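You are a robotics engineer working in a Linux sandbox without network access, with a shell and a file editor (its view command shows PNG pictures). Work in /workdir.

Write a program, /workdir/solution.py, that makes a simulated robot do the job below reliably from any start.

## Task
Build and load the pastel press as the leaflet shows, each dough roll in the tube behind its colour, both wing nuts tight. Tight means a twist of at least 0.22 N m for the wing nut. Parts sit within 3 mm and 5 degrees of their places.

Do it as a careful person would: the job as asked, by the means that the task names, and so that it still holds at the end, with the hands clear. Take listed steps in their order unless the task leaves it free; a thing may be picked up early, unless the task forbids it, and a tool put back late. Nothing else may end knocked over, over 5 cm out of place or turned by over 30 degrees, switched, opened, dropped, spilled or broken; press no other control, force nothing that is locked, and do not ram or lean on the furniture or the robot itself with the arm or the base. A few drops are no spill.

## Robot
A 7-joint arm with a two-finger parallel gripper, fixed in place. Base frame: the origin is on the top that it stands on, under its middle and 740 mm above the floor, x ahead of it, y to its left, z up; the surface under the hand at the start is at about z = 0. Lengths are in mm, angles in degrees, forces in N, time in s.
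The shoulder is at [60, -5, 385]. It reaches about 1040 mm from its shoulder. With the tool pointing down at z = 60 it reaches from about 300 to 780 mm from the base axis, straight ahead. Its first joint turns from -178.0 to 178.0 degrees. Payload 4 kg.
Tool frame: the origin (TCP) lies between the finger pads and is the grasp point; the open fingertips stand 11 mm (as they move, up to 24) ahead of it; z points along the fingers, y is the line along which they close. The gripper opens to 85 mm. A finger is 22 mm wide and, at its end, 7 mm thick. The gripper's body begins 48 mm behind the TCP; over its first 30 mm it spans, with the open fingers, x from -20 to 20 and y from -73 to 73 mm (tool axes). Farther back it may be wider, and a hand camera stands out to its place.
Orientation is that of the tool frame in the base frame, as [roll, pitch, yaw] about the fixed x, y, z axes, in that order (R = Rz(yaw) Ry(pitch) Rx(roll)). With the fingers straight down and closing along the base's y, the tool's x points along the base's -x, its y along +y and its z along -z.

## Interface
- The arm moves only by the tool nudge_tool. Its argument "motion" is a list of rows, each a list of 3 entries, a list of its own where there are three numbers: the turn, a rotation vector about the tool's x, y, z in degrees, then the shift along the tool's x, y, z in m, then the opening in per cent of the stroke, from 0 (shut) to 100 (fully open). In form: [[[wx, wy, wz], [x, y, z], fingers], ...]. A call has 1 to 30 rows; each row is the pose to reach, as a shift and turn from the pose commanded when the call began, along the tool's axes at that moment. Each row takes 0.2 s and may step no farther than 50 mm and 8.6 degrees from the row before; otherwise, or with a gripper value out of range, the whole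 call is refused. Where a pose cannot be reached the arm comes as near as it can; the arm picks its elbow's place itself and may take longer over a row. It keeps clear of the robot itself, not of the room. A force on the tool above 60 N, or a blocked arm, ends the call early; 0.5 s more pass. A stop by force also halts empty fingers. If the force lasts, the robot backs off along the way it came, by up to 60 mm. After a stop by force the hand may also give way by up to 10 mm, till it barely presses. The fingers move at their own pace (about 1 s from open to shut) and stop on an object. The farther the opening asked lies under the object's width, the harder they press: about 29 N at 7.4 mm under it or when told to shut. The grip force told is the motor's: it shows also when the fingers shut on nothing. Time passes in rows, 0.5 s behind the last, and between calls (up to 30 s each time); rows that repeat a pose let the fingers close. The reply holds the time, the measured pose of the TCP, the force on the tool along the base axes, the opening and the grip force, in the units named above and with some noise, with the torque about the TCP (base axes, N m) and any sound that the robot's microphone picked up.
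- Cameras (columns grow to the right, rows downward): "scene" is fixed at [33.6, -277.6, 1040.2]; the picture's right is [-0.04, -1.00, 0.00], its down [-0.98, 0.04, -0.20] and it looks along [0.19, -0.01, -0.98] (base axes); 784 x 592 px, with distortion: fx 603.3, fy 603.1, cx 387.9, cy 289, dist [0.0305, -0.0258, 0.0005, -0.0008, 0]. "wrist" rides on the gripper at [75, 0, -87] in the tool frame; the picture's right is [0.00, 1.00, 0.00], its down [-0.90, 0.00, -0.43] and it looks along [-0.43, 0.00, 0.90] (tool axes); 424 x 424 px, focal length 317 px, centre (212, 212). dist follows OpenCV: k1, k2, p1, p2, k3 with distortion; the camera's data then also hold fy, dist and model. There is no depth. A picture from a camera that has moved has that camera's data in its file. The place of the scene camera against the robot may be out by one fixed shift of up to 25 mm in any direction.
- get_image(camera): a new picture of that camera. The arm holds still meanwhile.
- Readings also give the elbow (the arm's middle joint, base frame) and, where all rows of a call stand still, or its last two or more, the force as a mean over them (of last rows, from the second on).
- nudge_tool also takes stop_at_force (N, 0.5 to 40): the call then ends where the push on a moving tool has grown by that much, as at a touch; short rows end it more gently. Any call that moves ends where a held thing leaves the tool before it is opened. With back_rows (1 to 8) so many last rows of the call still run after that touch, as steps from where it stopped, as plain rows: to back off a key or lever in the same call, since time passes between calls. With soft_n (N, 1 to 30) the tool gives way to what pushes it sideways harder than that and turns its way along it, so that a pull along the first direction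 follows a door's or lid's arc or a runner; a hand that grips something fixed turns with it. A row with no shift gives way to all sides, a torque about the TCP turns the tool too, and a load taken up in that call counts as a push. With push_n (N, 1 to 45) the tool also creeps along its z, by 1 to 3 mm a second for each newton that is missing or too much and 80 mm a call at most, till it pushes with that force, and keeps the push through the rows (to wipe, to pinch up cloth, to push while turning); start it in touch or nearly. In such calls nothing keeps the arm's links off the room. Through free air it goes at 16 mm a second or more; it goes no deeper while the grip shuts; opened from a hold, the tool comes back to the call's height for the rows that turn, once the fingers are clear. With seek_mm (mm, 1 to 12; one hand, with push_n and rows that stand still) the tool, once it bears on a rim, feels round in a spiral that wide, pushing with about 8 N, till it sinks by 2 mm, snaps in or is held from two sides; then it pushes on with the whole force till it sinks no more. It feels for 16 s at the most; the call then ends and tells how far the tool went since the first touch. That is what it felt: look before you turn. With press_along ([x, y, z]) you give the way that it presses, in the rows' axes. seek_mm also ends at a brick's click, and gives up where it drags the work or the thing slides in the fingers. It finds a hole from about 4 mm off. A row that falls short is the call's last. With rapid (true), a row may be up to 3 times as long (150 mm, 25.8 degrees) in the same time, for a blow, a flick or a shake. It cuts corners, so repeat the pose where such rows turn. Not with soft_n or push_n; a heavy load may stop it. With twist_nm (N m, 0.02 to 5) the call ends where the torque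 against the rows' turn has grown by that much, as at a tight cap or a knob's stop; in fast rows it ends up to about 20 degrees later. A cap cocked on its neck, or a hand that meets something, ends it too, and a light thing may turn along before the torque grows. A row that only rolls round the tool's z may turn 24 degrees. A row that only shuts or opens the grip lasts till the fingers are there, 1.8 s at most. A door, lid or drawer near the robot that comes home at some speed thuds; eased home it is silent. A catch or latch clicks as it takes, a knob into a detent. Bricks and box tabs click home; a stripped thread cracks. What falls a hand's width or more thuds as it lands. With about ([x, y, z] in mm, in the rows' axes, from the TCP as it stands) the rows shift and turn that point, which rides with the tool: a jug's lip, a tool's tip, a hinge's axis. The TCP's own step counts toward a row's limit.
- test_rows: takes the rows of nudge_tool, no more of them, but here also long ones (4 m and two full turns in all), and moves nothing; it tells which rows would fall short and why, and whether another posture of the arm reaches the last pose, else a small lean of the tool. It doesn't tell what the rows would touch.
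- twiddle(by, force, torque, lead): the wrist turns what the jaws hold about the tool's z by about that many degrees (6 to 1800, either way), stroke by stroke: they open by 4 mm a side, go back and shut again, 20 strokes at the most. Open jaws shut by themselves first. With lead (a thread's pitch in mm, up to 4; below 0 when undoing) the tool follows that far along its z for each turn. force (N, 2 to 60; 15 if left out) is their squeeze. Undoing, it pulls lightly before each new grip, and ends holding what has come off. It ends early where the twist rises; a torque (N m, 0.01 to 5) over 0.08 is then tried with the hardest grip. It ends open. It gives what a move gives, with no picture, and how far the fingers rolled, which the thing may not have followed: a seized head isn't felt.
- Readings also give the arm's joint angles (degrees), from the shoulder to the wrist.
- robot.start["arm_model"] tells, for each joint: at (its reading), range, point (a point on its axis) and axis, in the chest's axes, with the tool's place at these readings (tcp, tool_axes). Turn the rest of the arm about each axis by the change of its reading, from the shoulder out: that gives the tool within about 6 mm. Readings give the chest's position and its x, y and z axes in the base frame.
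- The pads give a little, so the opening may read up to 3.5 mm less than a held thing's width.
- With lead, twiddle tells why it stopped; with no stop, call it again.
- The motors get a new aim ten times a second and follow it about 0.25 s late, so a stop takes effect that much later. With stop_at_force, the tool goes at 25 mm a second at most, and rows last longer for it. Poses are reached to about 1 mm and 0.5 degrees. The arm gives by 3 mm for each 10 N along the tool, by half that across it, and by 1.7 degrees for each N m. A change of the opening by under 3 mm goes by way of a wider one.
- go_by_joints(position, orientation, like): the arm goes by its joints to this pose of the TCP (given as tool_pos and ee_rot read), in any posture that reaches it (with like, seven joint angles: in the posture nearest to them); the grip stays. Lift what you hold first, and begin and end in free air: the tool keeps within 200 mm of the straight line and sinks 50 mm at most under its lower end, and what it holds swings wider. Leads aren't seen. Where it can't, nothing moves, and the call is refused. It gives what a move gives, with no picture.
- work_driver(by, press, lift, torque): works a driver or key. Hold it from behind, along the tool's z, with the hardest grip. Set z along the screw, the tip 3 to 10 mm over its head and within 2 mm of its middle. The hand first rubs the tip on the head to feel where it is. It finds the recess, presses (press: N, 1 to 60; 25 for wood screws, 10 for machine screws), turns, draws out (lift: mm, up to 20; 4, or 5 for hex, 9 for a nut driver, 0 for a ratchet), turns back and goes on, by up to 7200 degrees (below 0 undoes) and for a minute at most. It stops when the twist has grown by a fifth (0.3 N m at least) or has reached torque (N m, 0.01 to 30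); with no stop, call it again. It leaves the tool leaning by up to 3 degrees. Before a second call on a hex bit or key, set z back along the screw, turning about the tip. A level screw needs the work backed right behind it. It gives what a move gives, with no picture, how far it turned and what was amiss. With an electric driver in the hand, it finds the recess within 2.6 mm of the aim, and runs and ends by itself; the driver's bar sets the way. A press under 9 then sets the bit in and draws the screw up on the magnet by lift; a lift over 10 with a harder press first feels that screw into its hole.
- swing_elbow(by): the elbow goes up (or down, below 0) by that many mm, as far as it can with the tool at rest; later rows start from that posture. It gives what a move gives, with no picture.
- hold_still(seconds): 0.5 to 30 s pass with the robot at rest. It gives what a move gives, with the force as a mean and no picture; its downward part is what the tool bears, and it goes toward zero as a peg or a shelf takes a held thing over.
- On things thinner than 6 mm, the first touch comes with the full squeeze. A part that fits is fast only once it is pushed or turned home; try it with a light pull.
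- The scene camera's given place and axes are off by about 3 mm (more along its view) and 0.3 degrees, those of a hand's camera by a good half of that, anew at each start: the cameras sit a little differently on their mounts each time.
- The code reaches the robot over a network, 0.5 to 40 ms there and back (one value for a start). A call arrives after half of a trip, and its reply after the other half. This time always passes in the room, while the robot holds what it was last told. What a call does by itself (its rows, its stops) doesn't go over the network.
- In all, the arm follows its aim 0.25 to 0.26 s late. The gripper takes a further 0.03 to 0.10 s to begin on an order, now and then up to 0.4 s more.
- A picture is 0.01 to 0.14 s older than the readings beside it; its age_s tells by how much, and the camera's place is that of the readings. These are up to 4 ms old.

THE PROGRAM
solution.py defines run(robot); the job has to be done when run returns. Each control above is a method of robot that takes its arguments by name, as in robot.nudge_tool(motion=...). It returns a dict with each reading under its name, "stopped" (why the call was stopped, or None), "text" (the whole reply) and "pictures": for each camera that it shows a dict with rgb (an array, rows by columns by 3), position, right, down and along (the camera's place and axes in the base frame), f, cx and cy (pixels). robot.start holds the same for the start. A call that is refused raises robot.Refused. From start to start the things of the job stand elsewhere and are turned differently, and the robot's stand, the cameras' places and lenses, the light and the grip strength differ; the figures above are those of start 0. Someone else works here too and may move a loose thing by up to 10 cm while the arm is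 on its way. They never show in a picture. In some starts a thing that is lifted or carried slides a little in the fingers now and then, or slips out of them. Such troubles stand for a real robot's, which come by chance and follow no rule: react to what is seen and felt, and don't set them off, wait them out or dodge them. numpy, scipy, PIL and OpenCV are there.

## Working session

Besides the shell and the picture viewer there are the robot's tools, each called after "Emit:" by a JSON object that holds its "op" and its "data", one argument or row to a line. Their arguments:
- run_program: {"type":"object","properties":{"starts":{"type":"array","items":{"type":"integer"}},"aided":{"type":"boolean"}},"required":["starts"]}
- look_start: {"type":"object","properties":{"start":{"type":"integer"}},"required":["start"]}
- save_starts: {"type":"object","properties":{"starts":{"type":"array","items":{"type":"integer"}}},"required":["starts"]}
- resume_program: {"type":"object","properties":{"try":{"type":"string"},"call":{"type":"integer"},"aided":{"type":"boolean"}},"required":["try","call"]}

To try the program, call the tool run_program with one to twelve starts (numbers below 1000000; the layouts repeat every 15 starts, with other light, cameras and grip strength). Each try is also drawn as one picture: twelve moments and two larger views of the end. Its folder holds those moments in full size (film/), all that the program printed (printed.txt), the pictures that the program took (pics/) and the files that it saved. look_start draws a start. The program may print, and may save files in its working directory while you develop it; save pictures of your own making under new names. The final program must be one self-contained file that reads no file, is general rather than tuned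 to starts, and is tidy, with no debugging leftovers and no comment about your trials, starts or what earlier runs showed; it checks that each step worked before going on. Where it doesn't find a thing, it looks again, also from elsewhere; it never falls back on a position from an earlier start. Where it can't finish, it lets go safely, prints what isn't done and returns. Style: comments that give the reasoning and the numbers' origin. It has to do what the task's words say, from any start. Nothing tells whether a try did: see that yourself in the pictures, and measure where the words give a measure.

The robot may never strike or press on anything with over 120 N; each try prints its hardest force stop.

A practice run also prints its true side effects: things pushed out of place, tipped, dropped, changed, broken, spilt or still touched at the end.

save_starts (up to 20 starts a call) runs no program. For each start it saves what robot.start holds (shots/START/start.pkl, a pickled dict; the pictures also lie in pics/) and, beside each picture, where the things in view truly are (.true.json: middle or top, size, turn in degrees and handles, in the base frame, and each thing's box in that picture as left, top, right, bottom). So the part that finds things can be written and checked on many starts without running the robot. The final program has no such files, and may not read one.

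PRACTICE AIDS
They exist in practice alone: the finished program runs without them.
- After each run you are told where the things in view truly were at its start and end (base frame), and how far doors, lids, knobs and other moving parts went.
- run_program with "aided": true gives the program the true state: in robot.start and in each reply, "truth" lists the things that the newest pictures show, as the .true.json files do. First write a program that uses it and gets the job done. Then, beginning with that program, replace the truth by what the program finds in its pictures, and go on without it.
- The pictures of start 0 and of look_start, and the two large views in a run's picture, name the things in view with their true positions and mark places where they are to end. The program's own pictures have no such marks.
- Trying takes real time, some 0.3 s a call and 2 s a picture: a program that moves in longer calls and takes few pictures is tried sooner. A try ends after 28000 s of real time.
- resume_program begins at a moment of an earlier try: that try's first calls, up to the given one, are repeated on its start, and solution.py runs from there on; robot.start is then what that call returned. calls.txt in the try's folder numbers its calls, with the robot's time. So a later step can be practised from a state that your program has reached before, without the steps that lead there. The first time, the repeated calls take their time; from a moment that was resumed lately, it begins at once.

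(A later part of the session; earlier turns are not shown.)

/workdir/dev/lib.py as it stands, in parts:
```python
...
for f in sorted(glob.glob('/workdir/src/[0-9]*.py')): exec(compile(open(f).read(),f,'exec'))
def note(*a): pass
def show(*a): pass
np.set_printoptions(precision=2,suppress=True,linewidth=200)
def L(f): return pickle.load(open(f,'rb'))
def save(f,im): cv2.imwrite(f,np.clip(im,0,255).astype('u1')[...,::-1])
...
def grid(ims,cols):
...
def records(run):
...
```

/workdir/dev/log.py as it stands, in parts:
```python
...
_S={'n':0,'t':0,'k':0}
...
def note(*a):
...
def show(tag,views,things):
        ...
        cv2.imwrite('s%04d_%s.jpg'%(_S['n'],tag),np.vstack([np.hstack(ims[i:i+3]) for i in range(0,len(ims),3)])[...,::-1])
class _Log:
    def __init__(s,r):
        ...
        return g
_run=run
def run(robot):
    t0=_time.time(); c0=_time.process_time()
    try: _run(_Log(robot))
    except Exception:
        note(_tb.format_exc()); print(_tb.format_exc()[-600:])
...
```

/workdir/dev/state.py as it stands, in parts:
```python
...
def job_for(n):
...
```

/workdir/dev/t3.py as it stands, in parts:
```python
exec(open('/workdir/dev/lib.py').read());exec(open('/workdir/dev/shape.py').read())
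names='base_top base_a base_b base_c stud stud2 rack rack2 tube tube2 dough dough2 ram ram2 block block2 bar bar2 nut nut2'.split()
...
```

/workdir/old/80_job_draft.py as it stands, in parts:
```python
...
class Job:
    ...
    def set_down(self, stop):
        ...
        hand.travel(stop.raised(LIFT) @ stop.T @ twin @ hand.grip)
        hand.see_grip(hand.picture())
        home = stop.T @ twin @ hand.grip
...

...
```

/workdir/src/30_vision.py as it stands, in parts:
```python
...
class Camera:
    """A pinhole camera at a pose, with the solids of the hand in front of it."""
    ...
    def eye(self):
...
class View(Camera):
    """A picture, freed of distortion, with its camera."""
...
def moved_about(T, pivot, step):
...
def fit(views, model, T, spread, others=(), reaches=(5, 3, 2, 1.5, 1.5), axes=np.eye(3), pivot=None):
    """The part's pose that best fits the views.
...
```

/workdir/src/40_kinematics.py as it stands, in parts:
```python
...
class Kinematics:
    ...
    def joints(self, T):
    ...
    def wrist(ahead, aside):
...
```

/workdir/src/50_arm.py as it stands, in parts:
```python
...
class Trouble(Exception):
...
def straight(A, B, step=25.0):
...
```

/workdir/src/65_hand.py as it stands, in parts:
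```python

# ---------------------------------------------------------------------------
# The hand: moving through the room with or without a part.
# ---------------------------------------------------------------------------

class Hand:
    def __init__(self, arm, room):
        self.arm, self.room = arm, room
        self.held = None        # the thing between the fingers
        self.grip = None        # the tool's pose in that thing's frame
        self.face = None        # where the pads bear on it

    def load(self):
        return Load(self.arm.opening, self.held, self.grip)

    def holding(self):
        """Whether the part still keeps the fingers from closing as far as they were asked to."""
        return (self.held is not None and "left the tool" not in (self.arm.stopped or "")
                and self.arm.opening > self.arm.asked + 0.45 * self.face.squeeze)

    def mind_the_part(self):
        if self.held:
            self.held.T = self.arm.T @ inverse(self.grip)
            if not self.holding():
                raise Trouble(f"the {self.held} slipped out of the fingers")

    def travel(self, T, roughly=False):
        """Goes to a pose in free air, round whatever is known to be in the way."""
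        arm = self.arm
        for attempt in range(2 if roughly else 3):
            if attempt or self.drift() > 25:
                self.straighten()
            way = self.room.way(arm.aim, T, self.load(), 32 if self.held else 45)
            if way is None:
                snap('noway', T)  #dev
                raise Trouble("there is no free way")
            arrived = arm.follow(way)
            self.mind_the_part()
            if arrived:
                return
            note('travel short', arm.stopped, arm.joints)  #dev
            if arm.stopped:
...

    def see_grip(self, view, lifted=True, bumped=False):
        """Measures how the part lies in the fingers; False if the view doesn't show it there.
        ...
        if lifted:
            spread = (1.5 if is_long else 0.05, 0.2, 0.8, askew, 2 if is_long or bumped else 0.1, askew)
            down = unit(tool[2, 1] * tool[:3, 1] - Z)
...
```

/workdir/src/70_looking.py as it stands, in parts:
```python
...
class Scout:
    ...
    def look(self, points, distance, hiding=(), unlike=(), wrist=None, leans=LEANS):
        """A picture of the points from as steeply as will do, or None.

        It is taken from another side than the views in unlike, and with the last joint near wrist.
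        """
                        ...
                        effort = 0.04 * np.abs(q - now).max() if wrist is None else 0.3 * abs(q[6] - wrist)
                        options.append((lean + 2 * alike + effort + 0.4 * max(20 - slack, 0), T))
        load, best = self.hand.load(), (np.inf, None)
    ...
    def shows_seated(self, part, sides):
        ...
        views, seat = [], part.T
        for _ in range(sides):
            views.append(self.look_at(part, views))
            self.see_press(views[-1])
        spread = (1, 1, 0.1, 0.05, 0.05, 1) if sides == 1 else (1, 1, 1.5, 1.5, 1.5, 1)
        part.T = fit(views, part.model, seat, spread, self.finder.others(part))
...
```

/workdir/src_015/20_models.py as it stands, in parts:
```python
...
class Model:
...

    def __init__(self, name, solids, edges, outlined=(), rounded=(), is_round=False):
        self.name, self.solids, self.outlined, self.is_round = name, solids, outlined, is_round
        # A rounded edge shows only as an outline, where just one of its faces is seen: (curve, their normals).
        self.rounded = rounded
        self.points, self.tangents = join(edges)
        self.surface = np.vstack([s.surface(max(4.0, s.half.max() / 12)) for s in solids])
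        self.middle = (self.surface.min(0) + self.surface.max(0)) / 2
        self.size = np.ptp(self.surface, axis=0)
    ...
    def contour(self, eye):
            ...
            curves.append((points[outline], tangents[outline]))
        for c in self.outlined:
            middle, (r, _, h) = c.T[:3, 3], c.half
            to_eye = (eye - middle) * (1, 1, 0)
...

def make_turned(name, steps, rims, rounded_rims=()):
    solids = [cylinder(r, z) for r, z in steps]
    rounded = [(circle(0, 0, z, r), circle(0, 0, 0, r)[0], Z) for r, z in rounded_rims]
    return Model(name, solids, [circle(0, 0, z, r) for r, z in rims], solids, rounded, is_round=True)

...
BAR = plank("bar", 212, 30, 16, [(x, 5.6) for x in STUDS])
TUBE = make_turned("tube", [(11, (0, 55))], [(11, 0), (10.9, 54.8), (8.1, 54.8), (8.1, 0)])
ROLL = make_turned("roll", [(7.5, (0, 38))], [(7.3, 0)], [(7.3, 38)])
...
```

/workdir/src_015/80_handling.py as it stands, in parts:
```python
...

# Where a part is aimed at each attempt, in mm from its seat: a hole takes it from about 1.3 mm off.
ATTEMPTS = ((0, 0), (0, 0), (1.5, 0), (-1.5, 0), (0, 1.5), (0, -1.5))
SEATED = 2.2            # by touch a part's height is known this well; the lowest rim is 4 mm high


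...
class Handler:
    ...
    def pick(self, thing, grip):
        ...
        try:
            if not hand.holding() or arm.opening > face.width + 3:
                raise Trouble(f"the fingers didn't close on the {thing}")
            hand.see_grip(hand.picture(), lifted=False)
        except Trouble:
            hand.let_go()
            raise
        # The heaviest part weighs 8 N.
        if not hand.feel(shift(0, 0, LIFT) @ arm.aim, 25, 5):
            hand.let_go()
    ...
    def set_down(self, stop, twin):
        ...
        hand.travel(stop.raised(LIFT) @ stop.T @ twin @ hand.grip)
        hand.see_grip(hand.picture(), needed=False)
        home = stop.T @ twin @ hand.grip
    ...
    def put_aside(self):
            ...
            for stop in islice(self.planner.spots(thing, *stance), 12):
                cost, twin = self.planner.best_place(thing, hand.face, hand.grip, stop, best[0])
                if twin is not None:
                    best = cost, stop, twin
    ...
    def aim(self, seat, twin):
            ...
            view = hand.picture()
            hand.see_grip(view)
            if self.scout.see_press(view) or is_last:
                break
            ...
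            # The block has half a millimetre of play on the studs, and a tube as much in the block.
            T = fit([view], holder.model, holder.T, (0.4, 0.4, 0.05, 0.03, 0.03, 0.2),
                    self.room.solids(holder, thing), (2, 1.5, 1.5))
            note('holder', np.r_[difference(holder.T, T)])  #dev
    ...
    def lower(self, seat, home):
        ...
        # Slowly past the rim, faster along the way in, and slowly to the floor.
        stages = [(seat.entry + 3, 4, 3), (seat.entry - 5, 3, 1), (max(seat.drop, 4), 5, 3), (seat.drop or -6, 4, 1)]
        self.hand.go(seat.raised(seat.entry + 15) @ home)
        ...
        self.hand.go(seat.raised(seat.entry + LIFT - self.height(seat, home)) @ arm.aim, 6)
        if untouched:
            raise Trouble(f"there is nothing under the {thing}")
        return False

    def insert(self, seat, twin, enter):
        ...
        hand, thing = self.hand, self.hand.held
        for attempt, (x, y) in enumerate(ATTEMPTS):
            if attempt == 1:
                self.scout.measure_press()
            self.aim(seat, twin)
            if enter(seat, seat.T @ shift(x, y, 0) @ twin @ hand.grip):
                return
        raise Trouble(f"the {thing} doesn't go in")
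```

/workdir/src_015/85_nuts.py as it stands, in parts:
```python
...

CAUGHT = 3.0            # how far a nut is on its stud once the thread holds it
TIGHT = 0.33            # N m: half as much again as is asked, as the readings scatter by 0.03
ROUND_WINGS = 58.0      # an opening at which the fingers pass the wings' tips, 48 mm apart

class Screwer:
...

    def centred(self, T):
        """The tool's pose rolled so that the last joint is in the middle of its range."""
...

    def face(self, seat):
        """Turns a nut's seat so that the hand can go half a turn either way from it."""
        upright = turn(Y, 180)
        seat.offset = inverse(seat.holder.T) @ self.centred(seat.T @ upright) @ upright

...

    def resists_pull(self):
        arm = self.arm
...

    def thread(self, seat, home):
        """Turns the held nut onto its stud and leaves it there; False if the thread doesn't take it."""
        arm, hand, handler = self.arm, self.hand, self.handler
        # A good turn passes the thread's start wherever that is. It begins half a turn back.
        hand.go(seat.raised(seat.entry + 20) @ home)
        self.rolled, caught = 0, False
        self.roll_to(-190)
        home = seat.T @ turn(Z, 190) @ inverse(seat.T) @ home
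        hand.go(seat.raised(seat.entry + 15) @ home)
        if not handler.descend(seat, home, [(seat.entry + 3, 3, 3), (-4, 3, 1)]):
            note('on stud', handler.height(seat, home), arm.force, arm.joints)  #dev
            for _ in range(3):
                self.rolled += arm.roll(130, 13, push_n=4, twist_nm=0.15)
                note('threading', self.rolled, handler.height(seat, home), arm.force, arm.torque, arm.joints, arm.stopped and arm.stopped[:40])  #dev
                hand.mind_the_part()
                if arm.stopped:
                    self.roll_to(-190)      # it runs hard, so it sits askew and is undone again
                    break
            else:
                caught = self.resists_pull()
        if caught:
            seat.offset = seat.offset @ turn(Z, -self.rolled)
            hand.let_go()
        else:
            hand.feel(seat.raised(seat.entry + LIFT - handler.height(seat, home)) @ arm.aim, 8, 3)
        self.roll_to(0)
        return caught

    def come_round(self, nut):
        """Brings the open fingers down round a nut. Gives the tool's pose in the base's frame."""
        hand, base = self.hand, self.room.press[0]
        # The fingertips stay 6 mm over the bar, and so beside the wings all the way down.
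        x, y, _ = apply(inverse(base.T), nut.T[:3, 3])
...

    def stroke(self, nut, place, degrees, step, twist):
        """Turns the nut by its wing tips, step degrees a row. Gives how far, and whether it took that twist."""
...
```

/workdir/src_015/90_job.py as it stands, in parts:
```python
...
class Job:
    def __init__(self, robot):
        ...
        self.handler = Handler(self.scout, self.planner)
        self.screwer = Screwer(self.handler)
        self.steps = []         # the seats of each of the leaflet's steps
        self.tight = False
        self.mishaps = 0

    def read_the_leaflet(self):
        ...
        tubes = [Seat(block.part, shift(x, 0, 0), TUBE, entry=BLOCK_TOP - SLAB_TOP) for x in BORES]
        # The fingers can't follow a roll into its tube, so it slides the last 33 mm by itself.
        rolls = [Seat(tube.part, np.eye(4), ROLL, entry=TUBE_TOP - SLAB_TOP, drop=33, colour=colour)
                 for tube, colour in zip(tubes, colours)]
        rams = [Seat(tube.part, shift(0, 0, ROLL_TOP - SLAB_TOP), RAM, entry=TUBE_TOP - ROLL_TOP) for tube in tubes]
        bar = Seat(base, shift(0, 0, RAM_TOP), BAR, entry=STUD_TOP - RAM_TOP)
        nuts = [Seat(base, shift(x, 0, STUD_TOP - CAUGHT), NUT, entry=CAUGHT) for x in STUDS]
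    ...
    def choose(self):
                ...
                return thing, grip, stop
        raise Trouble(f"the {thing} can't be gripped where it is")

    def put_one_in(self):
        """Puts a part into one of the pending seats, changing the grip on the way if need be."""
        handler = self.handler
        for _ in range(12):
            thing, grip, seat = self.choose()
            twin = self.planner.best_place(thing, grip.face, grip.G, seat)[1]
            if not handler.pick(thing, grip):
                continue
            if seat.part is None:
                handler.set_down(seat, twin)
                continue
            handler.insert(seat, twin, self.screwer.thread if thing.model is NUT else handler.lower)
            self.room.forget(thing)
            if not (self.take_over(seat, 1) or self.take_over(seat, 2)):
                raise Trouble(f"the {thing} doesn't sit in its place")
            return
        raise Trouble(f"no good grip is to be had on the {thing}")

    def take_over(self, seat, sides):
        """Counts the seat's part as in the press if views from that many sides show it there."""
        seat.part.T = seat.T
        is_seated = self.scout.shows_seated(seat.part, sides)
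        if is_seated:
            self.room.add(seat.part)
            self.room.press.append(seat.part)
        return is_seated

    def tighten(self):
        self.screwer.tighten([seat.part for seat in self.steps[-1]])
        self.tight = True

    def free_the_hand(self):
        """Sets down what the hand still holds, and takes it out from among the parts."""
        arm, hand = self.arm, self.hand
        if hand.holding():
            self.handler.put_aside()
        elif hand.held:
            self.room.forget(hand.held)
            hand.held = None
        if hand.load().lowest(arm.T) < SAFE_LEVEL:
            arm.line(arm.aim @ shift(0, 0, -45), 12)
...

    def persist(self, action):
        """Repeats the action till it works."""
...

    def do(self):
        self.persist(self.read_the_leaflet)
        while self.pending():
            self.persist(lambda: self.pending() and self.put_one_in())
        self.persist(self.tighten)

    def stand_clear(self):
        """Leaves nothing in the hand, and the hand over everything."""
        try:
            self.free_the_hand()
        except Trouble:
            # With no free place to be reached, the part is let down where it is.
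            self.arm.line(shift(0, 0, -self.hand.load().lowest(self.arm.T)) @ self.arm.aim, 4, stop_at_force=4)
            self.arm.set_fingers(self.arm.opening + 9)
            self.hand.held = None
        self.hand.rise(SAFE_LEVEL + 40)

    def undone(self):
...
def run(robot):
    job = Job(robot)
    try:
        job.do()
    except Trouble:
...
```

View /workdir/v/a.png

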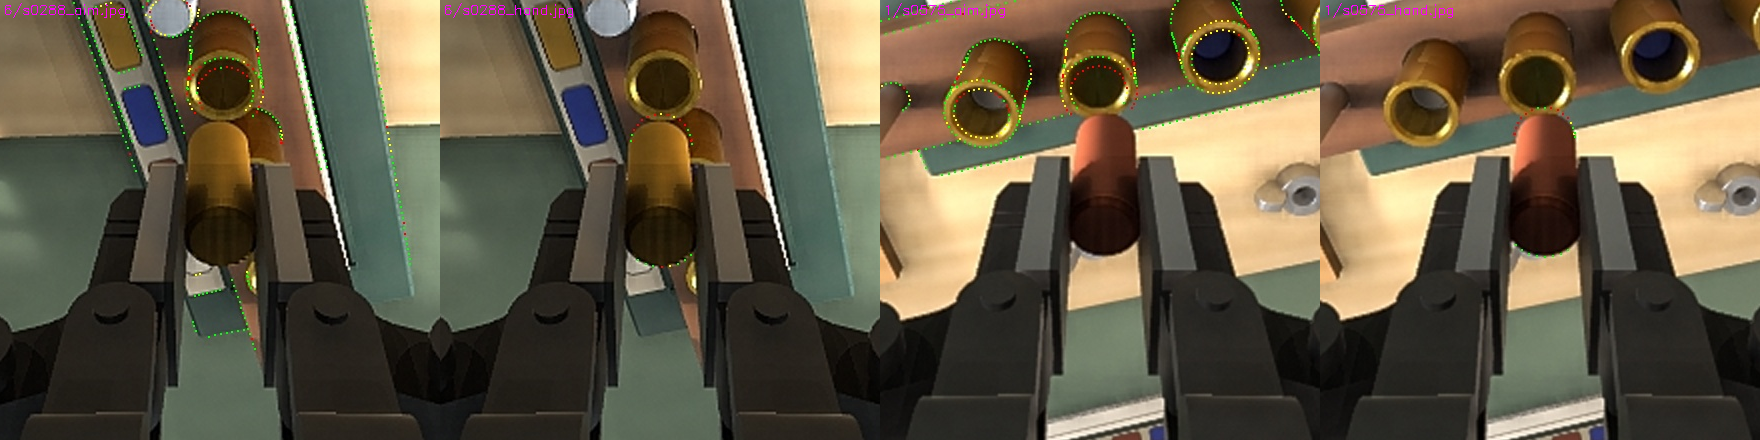

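```bash
cd /workdir && cat > dev/z1.py <<'P'
import sys; sys.path.insert(0,'/workdir/dev')
from lib import *
def pic(run,call):
    for n,name,kw,r in records('/workdir/runs/'+run):
        if n==call: return View(r['pictures']['wrist'])
ims=[]
for run,call,(x,y) in (('015_start1',575,(212,202)),('015_start6',288,(213,202)),('015_start1',575,(153,215))):
    v=pic(run,call); h=28
    im=cv2.resize(np.clip(v.rgb[y-h:y+h,x-h:x+h]*1.3,0,255).astype('u1'),None,fx=8,fy=8,interpolation=cv2.INTER_CUBIC); ims.append(im)
save('v/a.png',grid(ims,3))
P
python3 dev/z1.py
```

```text
(no output)
```

View /workdir/v/a.png

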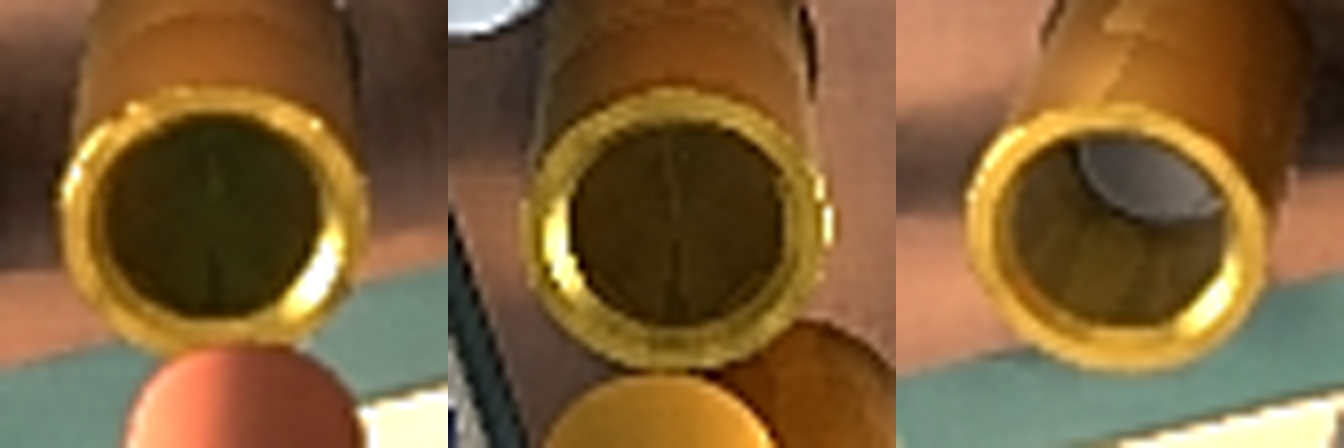

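```bash
cd /workdir && cat > dev/sub.py <<'P'
def sub(f,a,b,n=1):
    p='/workdir/src/'+f; s=open(p).read()
    assert s.count(a)>=1,(f,a)
    assert n==0 or s.count(a)==n,(f,a,s.count(a))
    open(p,'w').write(s.replace(a,b))
def tail(f,start,new):
    p='/workdir/src/'+f; s=open(p).read(); open(p,'w').write(s[:s.index(start)]+new)
def span(f,start,end,new):
    p='/workdir/src/'+f; s=open(p).read(); i=s.index(start); open(p,'w').write(s[:i]+new+s[s.index(end,i):])
P
python3 - <<'P'
import sys; sys.path.insert(0,'/workdir/dev')
from sub import *
# ---- models
sub('20_models.py','''    def __init__(self, name, solids, edges, outlined=(), rounded=(), is_round=False):''','''    def __init__(self, name, solids, edges, outlined=(), rounded=(), sunken=(), is_round=False):''')
sub('20_models.py','''        self.rounded = rounded
''','''        self.rounded = rounded
        # An edge at the foot of a chamfer is seen through the face that it lies in: (curve, that face's z).
        self.sunken = sunken
''')
sub('20_models.py','''        for c in self.outlined:
''','''        for (points, tangents), face in self.sunken:
            if (eye[2] - face) / (face - points[0, 2]) > 20:
                curves.append((points + (eye - points) * (face - points[0, 2]) / (eye[2] - points[0, 2]), tangents))
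        for c in self.outlined:
''')
sub('20_models.py','''def make_turned(name, steps, rims, rounded_rims=()):''','''def make_turned(name, steps, rims, rounded_rims=(), sunken_rims=()):''')
sub('20_models.py','''    return Model(name, solids, [circle(0, 0, z, r) for r, z in rims], solids, rounded, is_round=True)''','''    sunken = [(circle(0, 0, z, r), face) for r, z, face in sunken_rims]
    return Model(name, solids, [circle(0, 0, z, r) for r, z in rims], solids, rounded, sunken, is_round=True)''')
sub('20_models.py','''[(11, 0), (10.9, 54.8), (8.1, 54.8), (8.1, 0)])''','''[(11, 0), (10.9, 54.8)], sunken_rims=[(7.9, 53.9, 55), (7.9, 1.1, 0)])''')

# ---- looking
sub('70_looking.py','''options.append((lean + 2 * alike''','''options.append((abs(lean - leans[0]) + 2 * alike''')
sub('70_looking.py','''        """A picture of the points from as steeply as will do, or None.

        It is taken from another side than the views in unlike, and with the last joint near wrist.''','''        """A picture of the points, leaning by as nearly the first of the leans as will do, or None.

        It is taken from another side than the views in unlike, and with the last joint near wrist.''')
sub('70_looking.py','''        for _ in range(sides):
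            views.append(self.look_at(part, views))
''','''        for _ in range(sides):
            # Straight from above, a tube shows only a glaring rim.
            views.append(self.look_at(part, views, (24, 12, 36, 48) if part.model.is_round else LEANS))
''')

# ---- hand
sub('65_hand.py','''        self.face = None        # where the pads bear on it
''','''        self.face = None        # where the pads bear on it
        self.bumped = False     # whether it has met anything since it was gripped
''')
sub('65_hand.py','lifted=True, bumped=False):','lifted=True):')
sub('65_hand.py','is_long or bumped','is_long or self.bumped',2)

# ---- handling
sub('80_handling.py','''# Where a part is aimed at each attempt, in mm from its seat: a hole takes it from about 1.3 mm off.
ATTEMPTS = ((0, 0), (0, 0), (1.5, 0), (-1.5, 0), (0, 1.5), (0, -1.5))
''','''# Where a part is aimed at each attempt, in mm from its seat: a hole takes it from about 1.3 mm off.
# The first number is along the camera's view, where the measures are least sure.
ATTEMPTS = ((0, 0), (0, 0), (1.2, 0), (-1.2, 0), (0, 1.2), (0, -1.2))
''')
sub('80_handling.py','''        try:
            if not hand.holding() or arm.opening > face.width + 3:
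                raise Trouble(f"the fingers didn't close on the {thing}")
            hand.see_grip(hand.picture(), lifted=False)
        except Trouble:
            hand.let_go()
            raise
''','''        hand.bumped = False
        if not (hand.holding() and arm.opening < face.width + 3 and hand.see_grip(hand.picture(), lifted=False)):
            hand.let_go()
            raise Trouble(f"the fingers didn't close right on the {thing}")
''')
sub('80_handling.py','hand.see_grip(hand.picture(), needed=False)','hand.see_grip(hand.picture())')
sub('80_handling.py','''                cost, twin = self.planner.best_place(thing, hand.face, hand.grip, stop, best[0])
''','''                stop.drop = 4       # in case it has slid up between the fingers
                cost, twin = self.planner.best_place(thing, hand.face, hand.grip, stop, best[0])
''')
sub('80_handling.py','''            hand.see_grip(view)
''','''            if not hand.see_grip(view):
                raise Trouble(f"the {thing} doesn't lie right in the fingers")
''')
sub('80_handling.py','''            T = fit([view], holder.model, holder.T, (0.4, 0.4, 0.05, 0.03, 0.03, 0.2),
                    self.room.solids(holder, thing), (2, 1.5, 1.5))''','''            T = fit([view], holder.model, holder.T, (0.8, 0.8, 0.05, 0.03, 0.03, 0.3),
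                    self.room.solids(holder, thing), (3, 2, 1.5, 1.5))''')
sub('80_handling.py','''(seat.entry - 5, 3, 1), (max''','''(seat.entry - 4, 3, 0.6), (max''')
sub('80_handling.py','''        if untouched:
            raise Trouble(f"there is nothing under the {thing}")
''','''        if untouched:
            self.room.forget(seat.floor)
            raise Trouble(f"there is nothing under the {thing}")
''')
span('80_handling.py','''        for attempt, (x, y) in enumerate(ATTEMPTS):''','''        raise Trouble(f"the {thing} doesn't go in")''','''        for attempt, (x, y) in enumerate(ATTEMPTS):
            if attempt == 2:
                self.scout.measure_press()
            self.aim(seat, twin)
            home = seat.T @ twin @ hand.grip
            if enter(seat, pose(apply(turn(Z, heading(home[:3, 1]) + 90), (x, y, 0))) @ home):
                return
            hand.bumped = True
''')

open('/workdir/src/82_sliding.py','w').write('''

# ---------------------------------------------------------------------------
# The press base: where the arm can't work upright over it, it is slid by a stud.
# ---------------------------------------------------------------------------

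ROOMY, CRAMPED = 18.0, 5.0      # the slack that is aimed for, and the least that will do
STUD_OPENING = 28.0


class Slider:
    def __init__(self, scout):
        self.scout, self.hand, self.arm, self.room = scout, scout.hand, scout.arm, scout.room

    def slacks(self, T):
        """The arm's slack with the tool upright over the studs and the middle of a base at T."""
        kinematics = self.room.kinematics
        tools = [T @ shift(x, 0, z) @ turn(Y, 180) for x in (0, *STUDS) for z in (TUBE_TOP, STUD_TOP)]
        return np.array([kinematics.slack(kinematics.centred(tool)) for tool in tools])

    @staticmethod
    def dragged(T, stud, move):
        """The base's pose after that stud has been moved: the other end trails behind."""
        near, far = apply(T, stud * X), apply(T, -stud * X)
        return moved_about(T, near, np.r_[move, 0, 0, heading(near + move - far) - heading(near - far)])

    def drags(self):
        """The moves of a stud that help and sweep nothing away, as (stud, move), the best first."""
        room, base = self.room, self.room.press[0]
        foot, options = BASE.surface[BASE.surface[:, 2] < SLAB_TOP], []
        shortfall = np.maximum(ROOMY - self.slacks(base.T), 0).mean()
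        for stud, way, length in product(STUDS, range(0, 360, 20), range(10, 91, 10)):
            move = apply(turn(Z, way), length * X)
            cost = np.maximum(ROOMY - self.slacks(self.dragged(base.T, stud, move)), 0).mean() + 0.06 * length
            if cost < shortfall:
                options.append((cost, stud, move))
        solids = STAND + room.fixed[-1:] + room.solids(room.board, *room.press)
        # It slides up and down the board's edge if it lies across that already, but can't climb it.
        if room.levels(apply(base.T, foot), *room.press).max() < 1:
            solids += room.board.solids()
        margins = [min(solid.distance(apply(base.T, foot)).min() - 0.5, 10) for solid in solids]
        for _, stud, move in sorted(options, key=lambda option: option[0]):
            swept = np.vstack([apply(self.dragged(base.T, stud, share * move), foot) for share in (0.25, 0.5, 0.75, 1)])
            if all(solid.distance(swept).min() > margin for solid, margin in zip(solids, margins)):
                yield stud, move

    def stud_grip(self, stud, move):
        """The tool's pose for dragging that stud, or None. A low grip tips the base least."""
        room, load, options = self.room, Load(STUD_OPENING), []
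        for z, lean, bearing in product((75, 90, 105, 125), range(-40, 41, 10), range(0, 360, 20)):
            tool = room.press[0].T @ flat_pose(stud, 0, z, bearing) @ turn(Y, 180 + lean)
            slack = min(room.kinematics.slack(T) for T in (tool, pose(move) @ tool))
            if slack > 0:
                options.append((z + abs(lean) + 2 * max(20 - slack, 0), tool))
        for _, tool in sorted(options, key=lambda option: option[0]):
            approach = [tool @ shift(0, 0, -back) for back in (0, 12, 28, 45, HOVER)]
            onward = straight(tool, pose(move) @ tool) + [pose(move) @ T for T in approach]
            if room.free(approach, load, 4) and room.free(onward, load, 6, *room.press) and room.way_up(approach[-1], load):
                return tool
        return None

    def drag(self, stud, move, tool):
        arm, hand, room = self.arm, self.hand, self.room
        G = inverse(room.press[0].T) @ tool
        arm.set_fingers(STUD_OPENING)
        hand.travel(tool @ shift(0, 0, -HOVER))
        self.scout.see_press(hand.picture())
        if not hand.feel(room.press[0].T @ G, 5, 4):
            raise Trouble("the hand met something on its way to a stud")
        arm.set_fingers(0)
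        start, width = arm.T, arm.opening
        if width > 6:
            arm.line(pose(move) @ arm.aim, 3, stop_at_force=30)
            room.move_press(self.dragged(room.press[0].T, stud, (arm.T - start)[:3, 3] * (1, 1, 0)))
        note('dragged', stud, move, width, arm.opening, (arm.T - start)[:3, 3], arm.force, arm.torque, arm.stopped)  #dev
        arm.set_fingers(STUD_OPENING)
        hand.go(arm.T @ shift(0, 0, -HOVER))
        self.scout.measure_press()

    def make_room(self):
        """Slides the press no farther than is needed, if at all."""
        for _ in range(4):
            if self.slacks(self.room.press[0].T).min() > CRAMPED:
                return
            plans = ((stud, move, self.stud_grip(stud, move)) for stud, move in islice(self.drags(), 12))
            plan = next((plan for plan in plans if plan[2] is not None), None)
            note('cramped', self.slacks(self.room.press[0].T), plan and plan[:2])  #dev
            if plan is None:
                return      # the first parts may go in with a leaning hand, and free the way
            self.drag(*plan)
''')

# ---- nuts
span('85_nuts.py','CAUGHT = 3.0','ROUND_WINGS','''CAUGHT = 4.0            # how far a nut is on its stud after the first turn, give or take 1 mm
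SNUG = 0.12             # N m: four times the scatter of the readings, so a sure sign of the bar
TIGHT = 0.34            # N m: what is asked, and as much again
''')
span('85_nuts.py','    def centred(self, T):','    def face(','')
sub('85_nuts.py','self.centred(','self.room.kinematics.centred(',2)
span('85_nuts.py','    def resists_pull(self):','    def come_round(','''    def thread(self, seat, home):
        """Turns the held nut onto its stud and leaves it there; False if the thread doesn't take it."""
        arm, hand, handler = self.arm, self.hand, self.handler
        # A good turn passes the thread's start wherever that is. It begins half a turn back.
        hand.go(seat.raised(seat.entry + 20) @ home)
        self.rolled = 0
        self.roll_to(-195)
        home = seat.T @ turn(Z, -self.rolled) @ inverse(seat.T) @ home
        hand.go(seat.raised(seat.entry + 15) @ home)
        if not handler.descend(seat, home, [(seat.entry + 3, 3, 3), (-4, 3, 1)]):
            note('on stud', handler.height(seat, home), arm.force, arm.joints[[2, 6]])  #dev
            for _ in range(3):
                self.rolled += arm.roll(128, 13, push_n=4, twist_nm=SNUG + 0.03)
                note('threading', self.rolled, handler.height(seat, home), arm.force, arm.torque, arm.joints[[2, 6]], arm.stopped and arm.stopped[:40])  #dev
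                hand.mind_the_part()
                if arm.stopped:
                    self.roll_to(-195)      # it runs hard, so it sits askew and is undone again
                    break
            # Pushing has left the arm's order 1.5 mm too deep; that is taken back first.
            arm.yield_to([(0 * Z, -1.5 * Z)] * 3)
        # A light pull tells whether the thread holds it.
        is_held = not hand.feel(arm.aim @ shift(0, 0, -9), 5, 0.6)
        note('pulled', is_held, handler.height(seat, home))  #dev
        if is_held:
            seat.offset = seat.offset @ turn(Z, -self.rolled)
            hand.let_go()
        else:
            hand.go(seat.raised(seat.entry + LIFT - handler.height(seat, home)) @ arm.aim, 6)
        self.roll_to(0)
        return is_held

''')
tail('85_nuts.py','    def stroke(self','''    def leave(self, place):
        self.arm.set_fingers(ROUND_WINGS)
        self.roll_to(0)
        self.hand.go(self.room.press[0].T @ place @ shift(0, 0, -45))

    def feels(self, nut):
        """Whether the fingers find a nut on that stud; steel on steel is hard to see."""
        place = self.come_round(nut)
        self.arm.set_fingers(13)
        is_there = self.arm.opening > 17
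        self.leave(place)
        return is_there

    def take_wings(self, nut, place, degrees):
        """Grips the nut by its wing tips, so that a stroke that long lies about the middle of the wrist's range."""
        base = self.room.press[0]
        # The pads close along the tool's y.
        wings, first = heading((inverse(base.T @ place) @ nut.T)[:3, 0]) - 90, -90 - degrees / 2
        self.roll_to((wings - first) % 180 + first)
        self.hand.go(base.T @ place @ turn(Z, self.rolled))
        self.arm.set_fingers(28)

    def count(self, nut, place, turned):
        """Notes a turn of the hand, and so of the nut."""
        self.rolled += turned
        # Pads that miss the tips shut to 28 mm and drive the wings with their edges, 46 degrees on.
        wings = heading((place @ turn(Z, self.rolled + (90 if self.arm.opening > 40 else 136)))[:3, 0])
        height = BAR_TOP + PITCH * (self.to_go(nut) - turned) / 360
        nut.T = self.room.press[0].T @ flat_pose(*place[:2, 3], height, wings)

    def to_go(self, nut):
        """How many degrees the nut has to turn till it meets the bar."""
        return 360 * (apply(inverse(self.room.press[0].T), nut.T[:3, 3])[2] - BAR_TOP) / PITCH

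    def screw(self, nut, degrees, step):
        """Turns a nut that far in strokes, step degrees a row; True if it got snug before."""
        arm, base = self.arm, self.room.press[0]
        place, is_snug = self.come_round(nut), False
        while degrees > 5 and not is_snug:
            # A call has 30 rows, two of which hold the last pose.
            stroke = min(degrees, 28 * step, 180)
            self.take_wings(nut, place, stroke)
            closed, width = arm.T, arm.opening
            turned = arm.roll(stroke, step, twist_nm=SNUG)
            note('stroke', turned, width, arm.opening, arm.force, arm.torque[2], arm.joints[[2, 6]], (arm.T - closed)[:3, 3], arm.stopped and arm.stopped[:40])  #dev
            is_snug, degrees = "torque" in (arm.stopped or ""), degrees - max(turned, 20)
            if turned > 150 and min(width, arm.opening) > 40:
                # Half a turn carries the gripping tool to the stud's other side: the stud is midway.
                miss = (arm.T + closed)[:3, 3] / 2 - (base.T @ place)[:3, 3]
                self.room.move_press(pose(0.7 * miss * (1, 1, 0)) @ base.T)
            self.count(nut, place, turned)
            arm.set_fingers(ROUND_WINGS)
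        self.leave(place)
        return is_snug

    def pull_up(self, nut):
        """Turns a snug nut till it takes the full twist. Gives how far that was; inf if it didn't.

        A stop by torque comes late and then pulls back, so the twist is read at rest between small steps.
        """
        arm, place = self.arm, self.come_round(nut)
        self.take_wings(nut, place, 30)
        turned, twist = 0.0, 0.0
        for _ in range(40):
            # On a seated nut a degree adds 0.3 N m at the most.
            turned += arm.roll(np.clip((TIGHT - twist) / 0.3, 0.4, 1.2), 2)
            twist = -arm.torque @ arm.T[:3, 2]
            note('fine', turned, twist, arm.opening, arm.force)  #dev
            if twist > TIGHT:
                break
        self.count(nut, place, turned)
        self.leave(place)
        return turned if twist > TIGHT else np.inf

    def tighten(self, nuts):
        """Runs both nuts down to just over the bar, then tightens them in turn.

        The bar lies on the rams, between the studs: one nut tightened alone would tip it.
        """
        for nut in nuts:
            # The count is unsure by 1 mm, or 240 degrees; a fast stroke must not meet the bar.
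            if self.to_go(nut) > 450:
                self.screw(nut, self.to_go(nut) - 420, 15)
        loose = list(nuts)
        for _ in range(9):
            loose = [nut for nut in loose if not self.screw(nut, 168, 3)]
        note('snug', [round(self.to_go(nut)) for nut in nuts])  #dev
        if loose or max(map(self.to_go, nuts)) > 3 * 360 / PITCH:
            raise Trouble("the wing nuts don't come down on the bar")
        # They are done once one is found still tight after the other was pulled up.
        turns = []
        for nut in nuts * 5:
            turns.append(self.pull_up(nut))
            if len(turns) > 2 and turns[-2] < np.inf and turns[-1] < 4:
                return
        raise Trouble("the wing nuts don't get tight")
''')
sub('85_nuts.py','what is asked, and as much again','what is asked, and four times that scatter on top')

# ---- job
sub('90_job.py','''        self.screwer = Screwer(self.handler)
''','''        self.slider = Slider(self.scout)
        self.screwer = Screwer(self.handler)
''')
sub('90_job.py','''the last 33 mm by itself''','''the last 39 mm by itself''')
sub('90_job.py','drop=33','drop=39')
sub('90_job.py','''        rams = [Seat(tube.part, shift(0, 0, ROLL_TOP - SLAB_TOP), RAM, entry=TUBE_TOP - ROLL_TOP) for tube in tubes]
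''','''        rams = [Seat(roll.holder, shift(0, 0, ROLL_TOP - SLAB_TOP), RAM, entry=TUBE_TOP - ROLL_TOP, floor=roll.part)
                for roll in rolls]
''')
sub('90_job.py','''        raise Trouble(f"the {thing} can't be gripped where it is")
''','''        snap('nogrip', thing.T)  #dev
        self.scout.doubt(thing)
        raise Trouble(f"the {thing} can't be gripped where it is")
''')
span('90_job.py','    def put_one_in(self):','    def free_the_hand','''    def put_one_in(self):
        """Puts a part into one of the pending seats, changing the grip on the way if need be."""
        handler = self.handler
        for _ in range(12):
            thing, grip, seat = self.choose()
            twin = self.planner.best_place(thing, grip.face, grip.G, seat)[1]
            if not handler.pick(thing, grip):
                continue
            if seat.part is None:
                handler.set_down(seat, twin)
                continue
            handler.insert(seat, twin, self.screwer.thread if thing.model is NUT else handler.lower)
            self.room.forget(thing)
            # A nut has shown by the pull that it is on; a doubtful view of another part is followed by two more.
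            if not (self.take_over(seat, 0 if thing.model is NUT else 1) or self.take_over(seat, 2)):
                raise Trouble(f"the {thing} doesn't sit in its place")
            return
        raise Trouble(f"no good grip is to be had on the {thing}")

    def take_over(self, seat, checks):
        """Counts the seat's part as in the press if it is found there, checked that many times."""
        part = seat.part
        part.T = seat.T
        if part.model is NUT:
            is_seated = not checks or self.screwer.feels(part)
        else:
            is_seated = self.scout.shows_roll(part) if part.model is ROLL else self.scout.shows_seated(part, checks)
        if is_seated:
            self.room.add(part)
            self.room.press.append(part)
        return is_seated

    def go_on(self):
        """Does the next thing that is due."""
        if not self.steps:
            return self.read_the_leaflet()
        self.slider.make_room()
        if self.pending():
            return self.put_one_in()
        self.screwer.tighten([seat.part for seat in self.steps[-1]])
        self.tight = True

''')
span('90_job.py','    def persist(self, action):','    def stand_clear','''    def do(self):
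        """Works through the steps; gives up only when mishaps keep coming."""
        in_a_row = in_all = 0
        while not self.tight and in_a_row <= MISHAPS_IN_A_ROW and in_all <= MISHAPS_IN_ALL:
            try:
                if in_a_row:
                    self.recover()
                snap('step', None)  #dev
                self.go_on()
                in_a_row = 0
            # A ValueError is a fit that an odd picture has left with nothing to work on.
            except (Trouble, ValueError) as trouble:
                note('TROUBLE', trouble, '' if isinstance(trouble, Trouble) else _tb.format_exc())  #dev
                print(f"Mishap: {trouble}.")
                in_a_row, in_all = in_a_row + 1, in_all + 1

''')
sub('90_job.py','''        self.mishaps = 0
''','''        _S['job'] = self  #dev
''')
sub('90_job.py','''    except Trouble:
        pass        # it has been printed, and what is left is told below
''','')
sub('90_job.py','''    job = Job(robot)
''','''    job = Job(robot)
    job = resumed(job)  #dev
''')

# ---- dev
s=open('/workdir/dev/log.py').read()
s=s.replace('class _Log:','''def _names():
    d={id(v):('g',k) for k,v in globals().items() if isinstance(v,Model) or (isinstance(v,type) and v.__module__==Model.__module__)}
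    d.update({id(f):('f',m.name,i) for m,fs in FACES.items() for i,f in enumerate(fs)}); return d
def snap(tag,extra):
    job=_S['job']; names=_names(); names[id(job.arm.robot)]=('r',); job.planner.memory,keep={},job.planner.memory
    class P(_pickle.Pickler):
        def persistent_id(s,o): return names.get(id(o))
    c=job.room.clutter; lens=job.arm.lens; job.arm.lens=Camera(lens.T,lens.focal,lens.centre,lens.size)
    import gzip
    with gzip.open('snap%04d_%s.pkl'%(_S['n'],tag),'wb',1) as f:
        if c: cl,c.clearance=c.clearance,c.clearance.astype('f2')
        P(f).dump((job,extra))
        if c: c.clearance=cl
    job.planner.memory=keep; job.arm.lens=lens
def unsnap(path,robot=None):
    import gzip
    class U(_pickle.Unpickler):
        def persistent_load(s,p):
            return robot if p[0]=='r' else globals()[p[1]] if p[0]=='g' else [fs for m,fs in FACES.items() if m.name==p[1]][0][p[2]]
    job,extra=U(gzip.open(path)).load()
    if job.room.clutter: job.room.clutter.clearance=job.room.clutter.clearance.astype(float)
    _S['job']=job
    return job,extra
def resumed(job): return job
class _Log:''')
s=s.replace('''    try: _run(_Log(robot))
''','''    global Job
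    if RESUME:
        cls=Job; log=_Log(robot); job=unsnap(RESUME,log)[0]; _S['n']=int(RESUME.split('snap')[1][:4])
        job.__dict__.update({k:v for k,v in globals().get('PATCH',lambda j:{})(job).items()})
        try: job.do()
        except Exception: note(_tb.format_exc()); print(_tb.format_exc()[-600:])
        job.stand_clear(); print('undone:',job.undone()); return
    try: _run(_Log(robot))
''').replace("_run=run\n","_run=run\nRESUME=None\n")
open('/workdir/dev/log.py','w').write(s)
sub('90_job.py','''    job = resumed(job)  #dev
''','')
s=open('/workdir/dev/lib.py').read()
s=s.replace("def note(*a): pass\ndef show(*a): pass\n","exec(open('/workdir/dev/log.py').read())\n_snap=snap\ndef note(*a): pass\ndef show(*a): pass\ndef snap(*a): pass\n")
open('/workdir/dev/lib.py','w').write(s)
P
sed -i 's/for v in views: v.tone-=cast.astype(.f4.)/for v in views: v.remove_cast(cast)/' dev/f1.py
dev/build.sh dev/log.py; cat > dev/g2.py <<'P'
import sys; sys.path.insert(0,'/workdir/dev')
from state import *
for n in range(15,30):
    job=job_for(n); r=job.room; b=r.press[0]; s=job.slider; T0=b.T; t0=time.time()
    print(n%15,s.slacks(b.T).round(0))
    for _ in range(4):
        if s.slacks(b.T).min()>CRAMPED: break
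        plans=((stud,move,s.stud_grip(stud,move)) for stud,move in islice(s.drags(),12))
        plan=next((p for p in plans if p[2] is not None),None)
        if plan is None: print('   none'); break
        G=inverse(b.T)@plan[2]; r.move_press(s.dragged(b.T,*plan[:2]))
        print('   ',plan[0],plan[1].round(0),'z',G[2,3].round(),'lean %.0f'%angle_between(G[:3,2],-Z),'->',s.slacks(b.T).round(0),'moved',np.r_[difference(T0,b.T)][[0,1,5]].round(0),'%.0fs'%(time.time()-t0))
P
python3 dev/g2.py
```

```text
0 [-12.  -7.  -6.  -1.   1.   5.]
    92.0 [ 16. -89.   0.] z 75.0 lean 40 -> [20. 25.  0.  5. 52. 56.] moved [29. 51. 23.] 1s
    -92.0 [ 15. -26.   0.] z 75.0 lean 40 -> [28. 32. 16. 20. 53. 57.] moved [31. 67. 14.] 3s
1 [56. 60. 14. 19. 63. 63.]
2 [57. 60. 15. 19. 63. 63.]
3 [52. 52. 49. 49. 53. 53.]
4 [25. 29. 48. 52. 15. 19.]
5 [43. 46. -1.  3. 67. 68.]
    -92.0 [  7. -39.   0.] z 75.0 lean 40 -> [56. 59. 19. 23. 67. 67.] moved [ 14. -17.  12.] 1s
6 [41. 43. 38. 38. 35. 39.]
7 [39. 39. 23. 28. 42. 42.]
8 [58. 58. 53. 53. 62. 61.]
9 [26. 26. 25. 25. 28. 28.]
10 [40. 44. 40. 40. 34. 37.]
11 [36. 40. 22. 27. 62. 66.]
12 [ -6.  -2. -43. -36.  37.  40.]
    -92.0 [90.  0.  0.] z 75.0 lean 40 -> [24. 27. 12. 16. 40. 40.] moved [ 34. -32.  29.] 1s
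13 [27. 30. 22. 25. 46. 49.]
14 [ 6. 11. -7. -2. 33. 38.]
    -92.0 [ 38. -14.   0.] z 75.0 lean 40 -> [18. 23. 15. 19. 37. 42.] moved [ 12. -18.  12.] 1s
```

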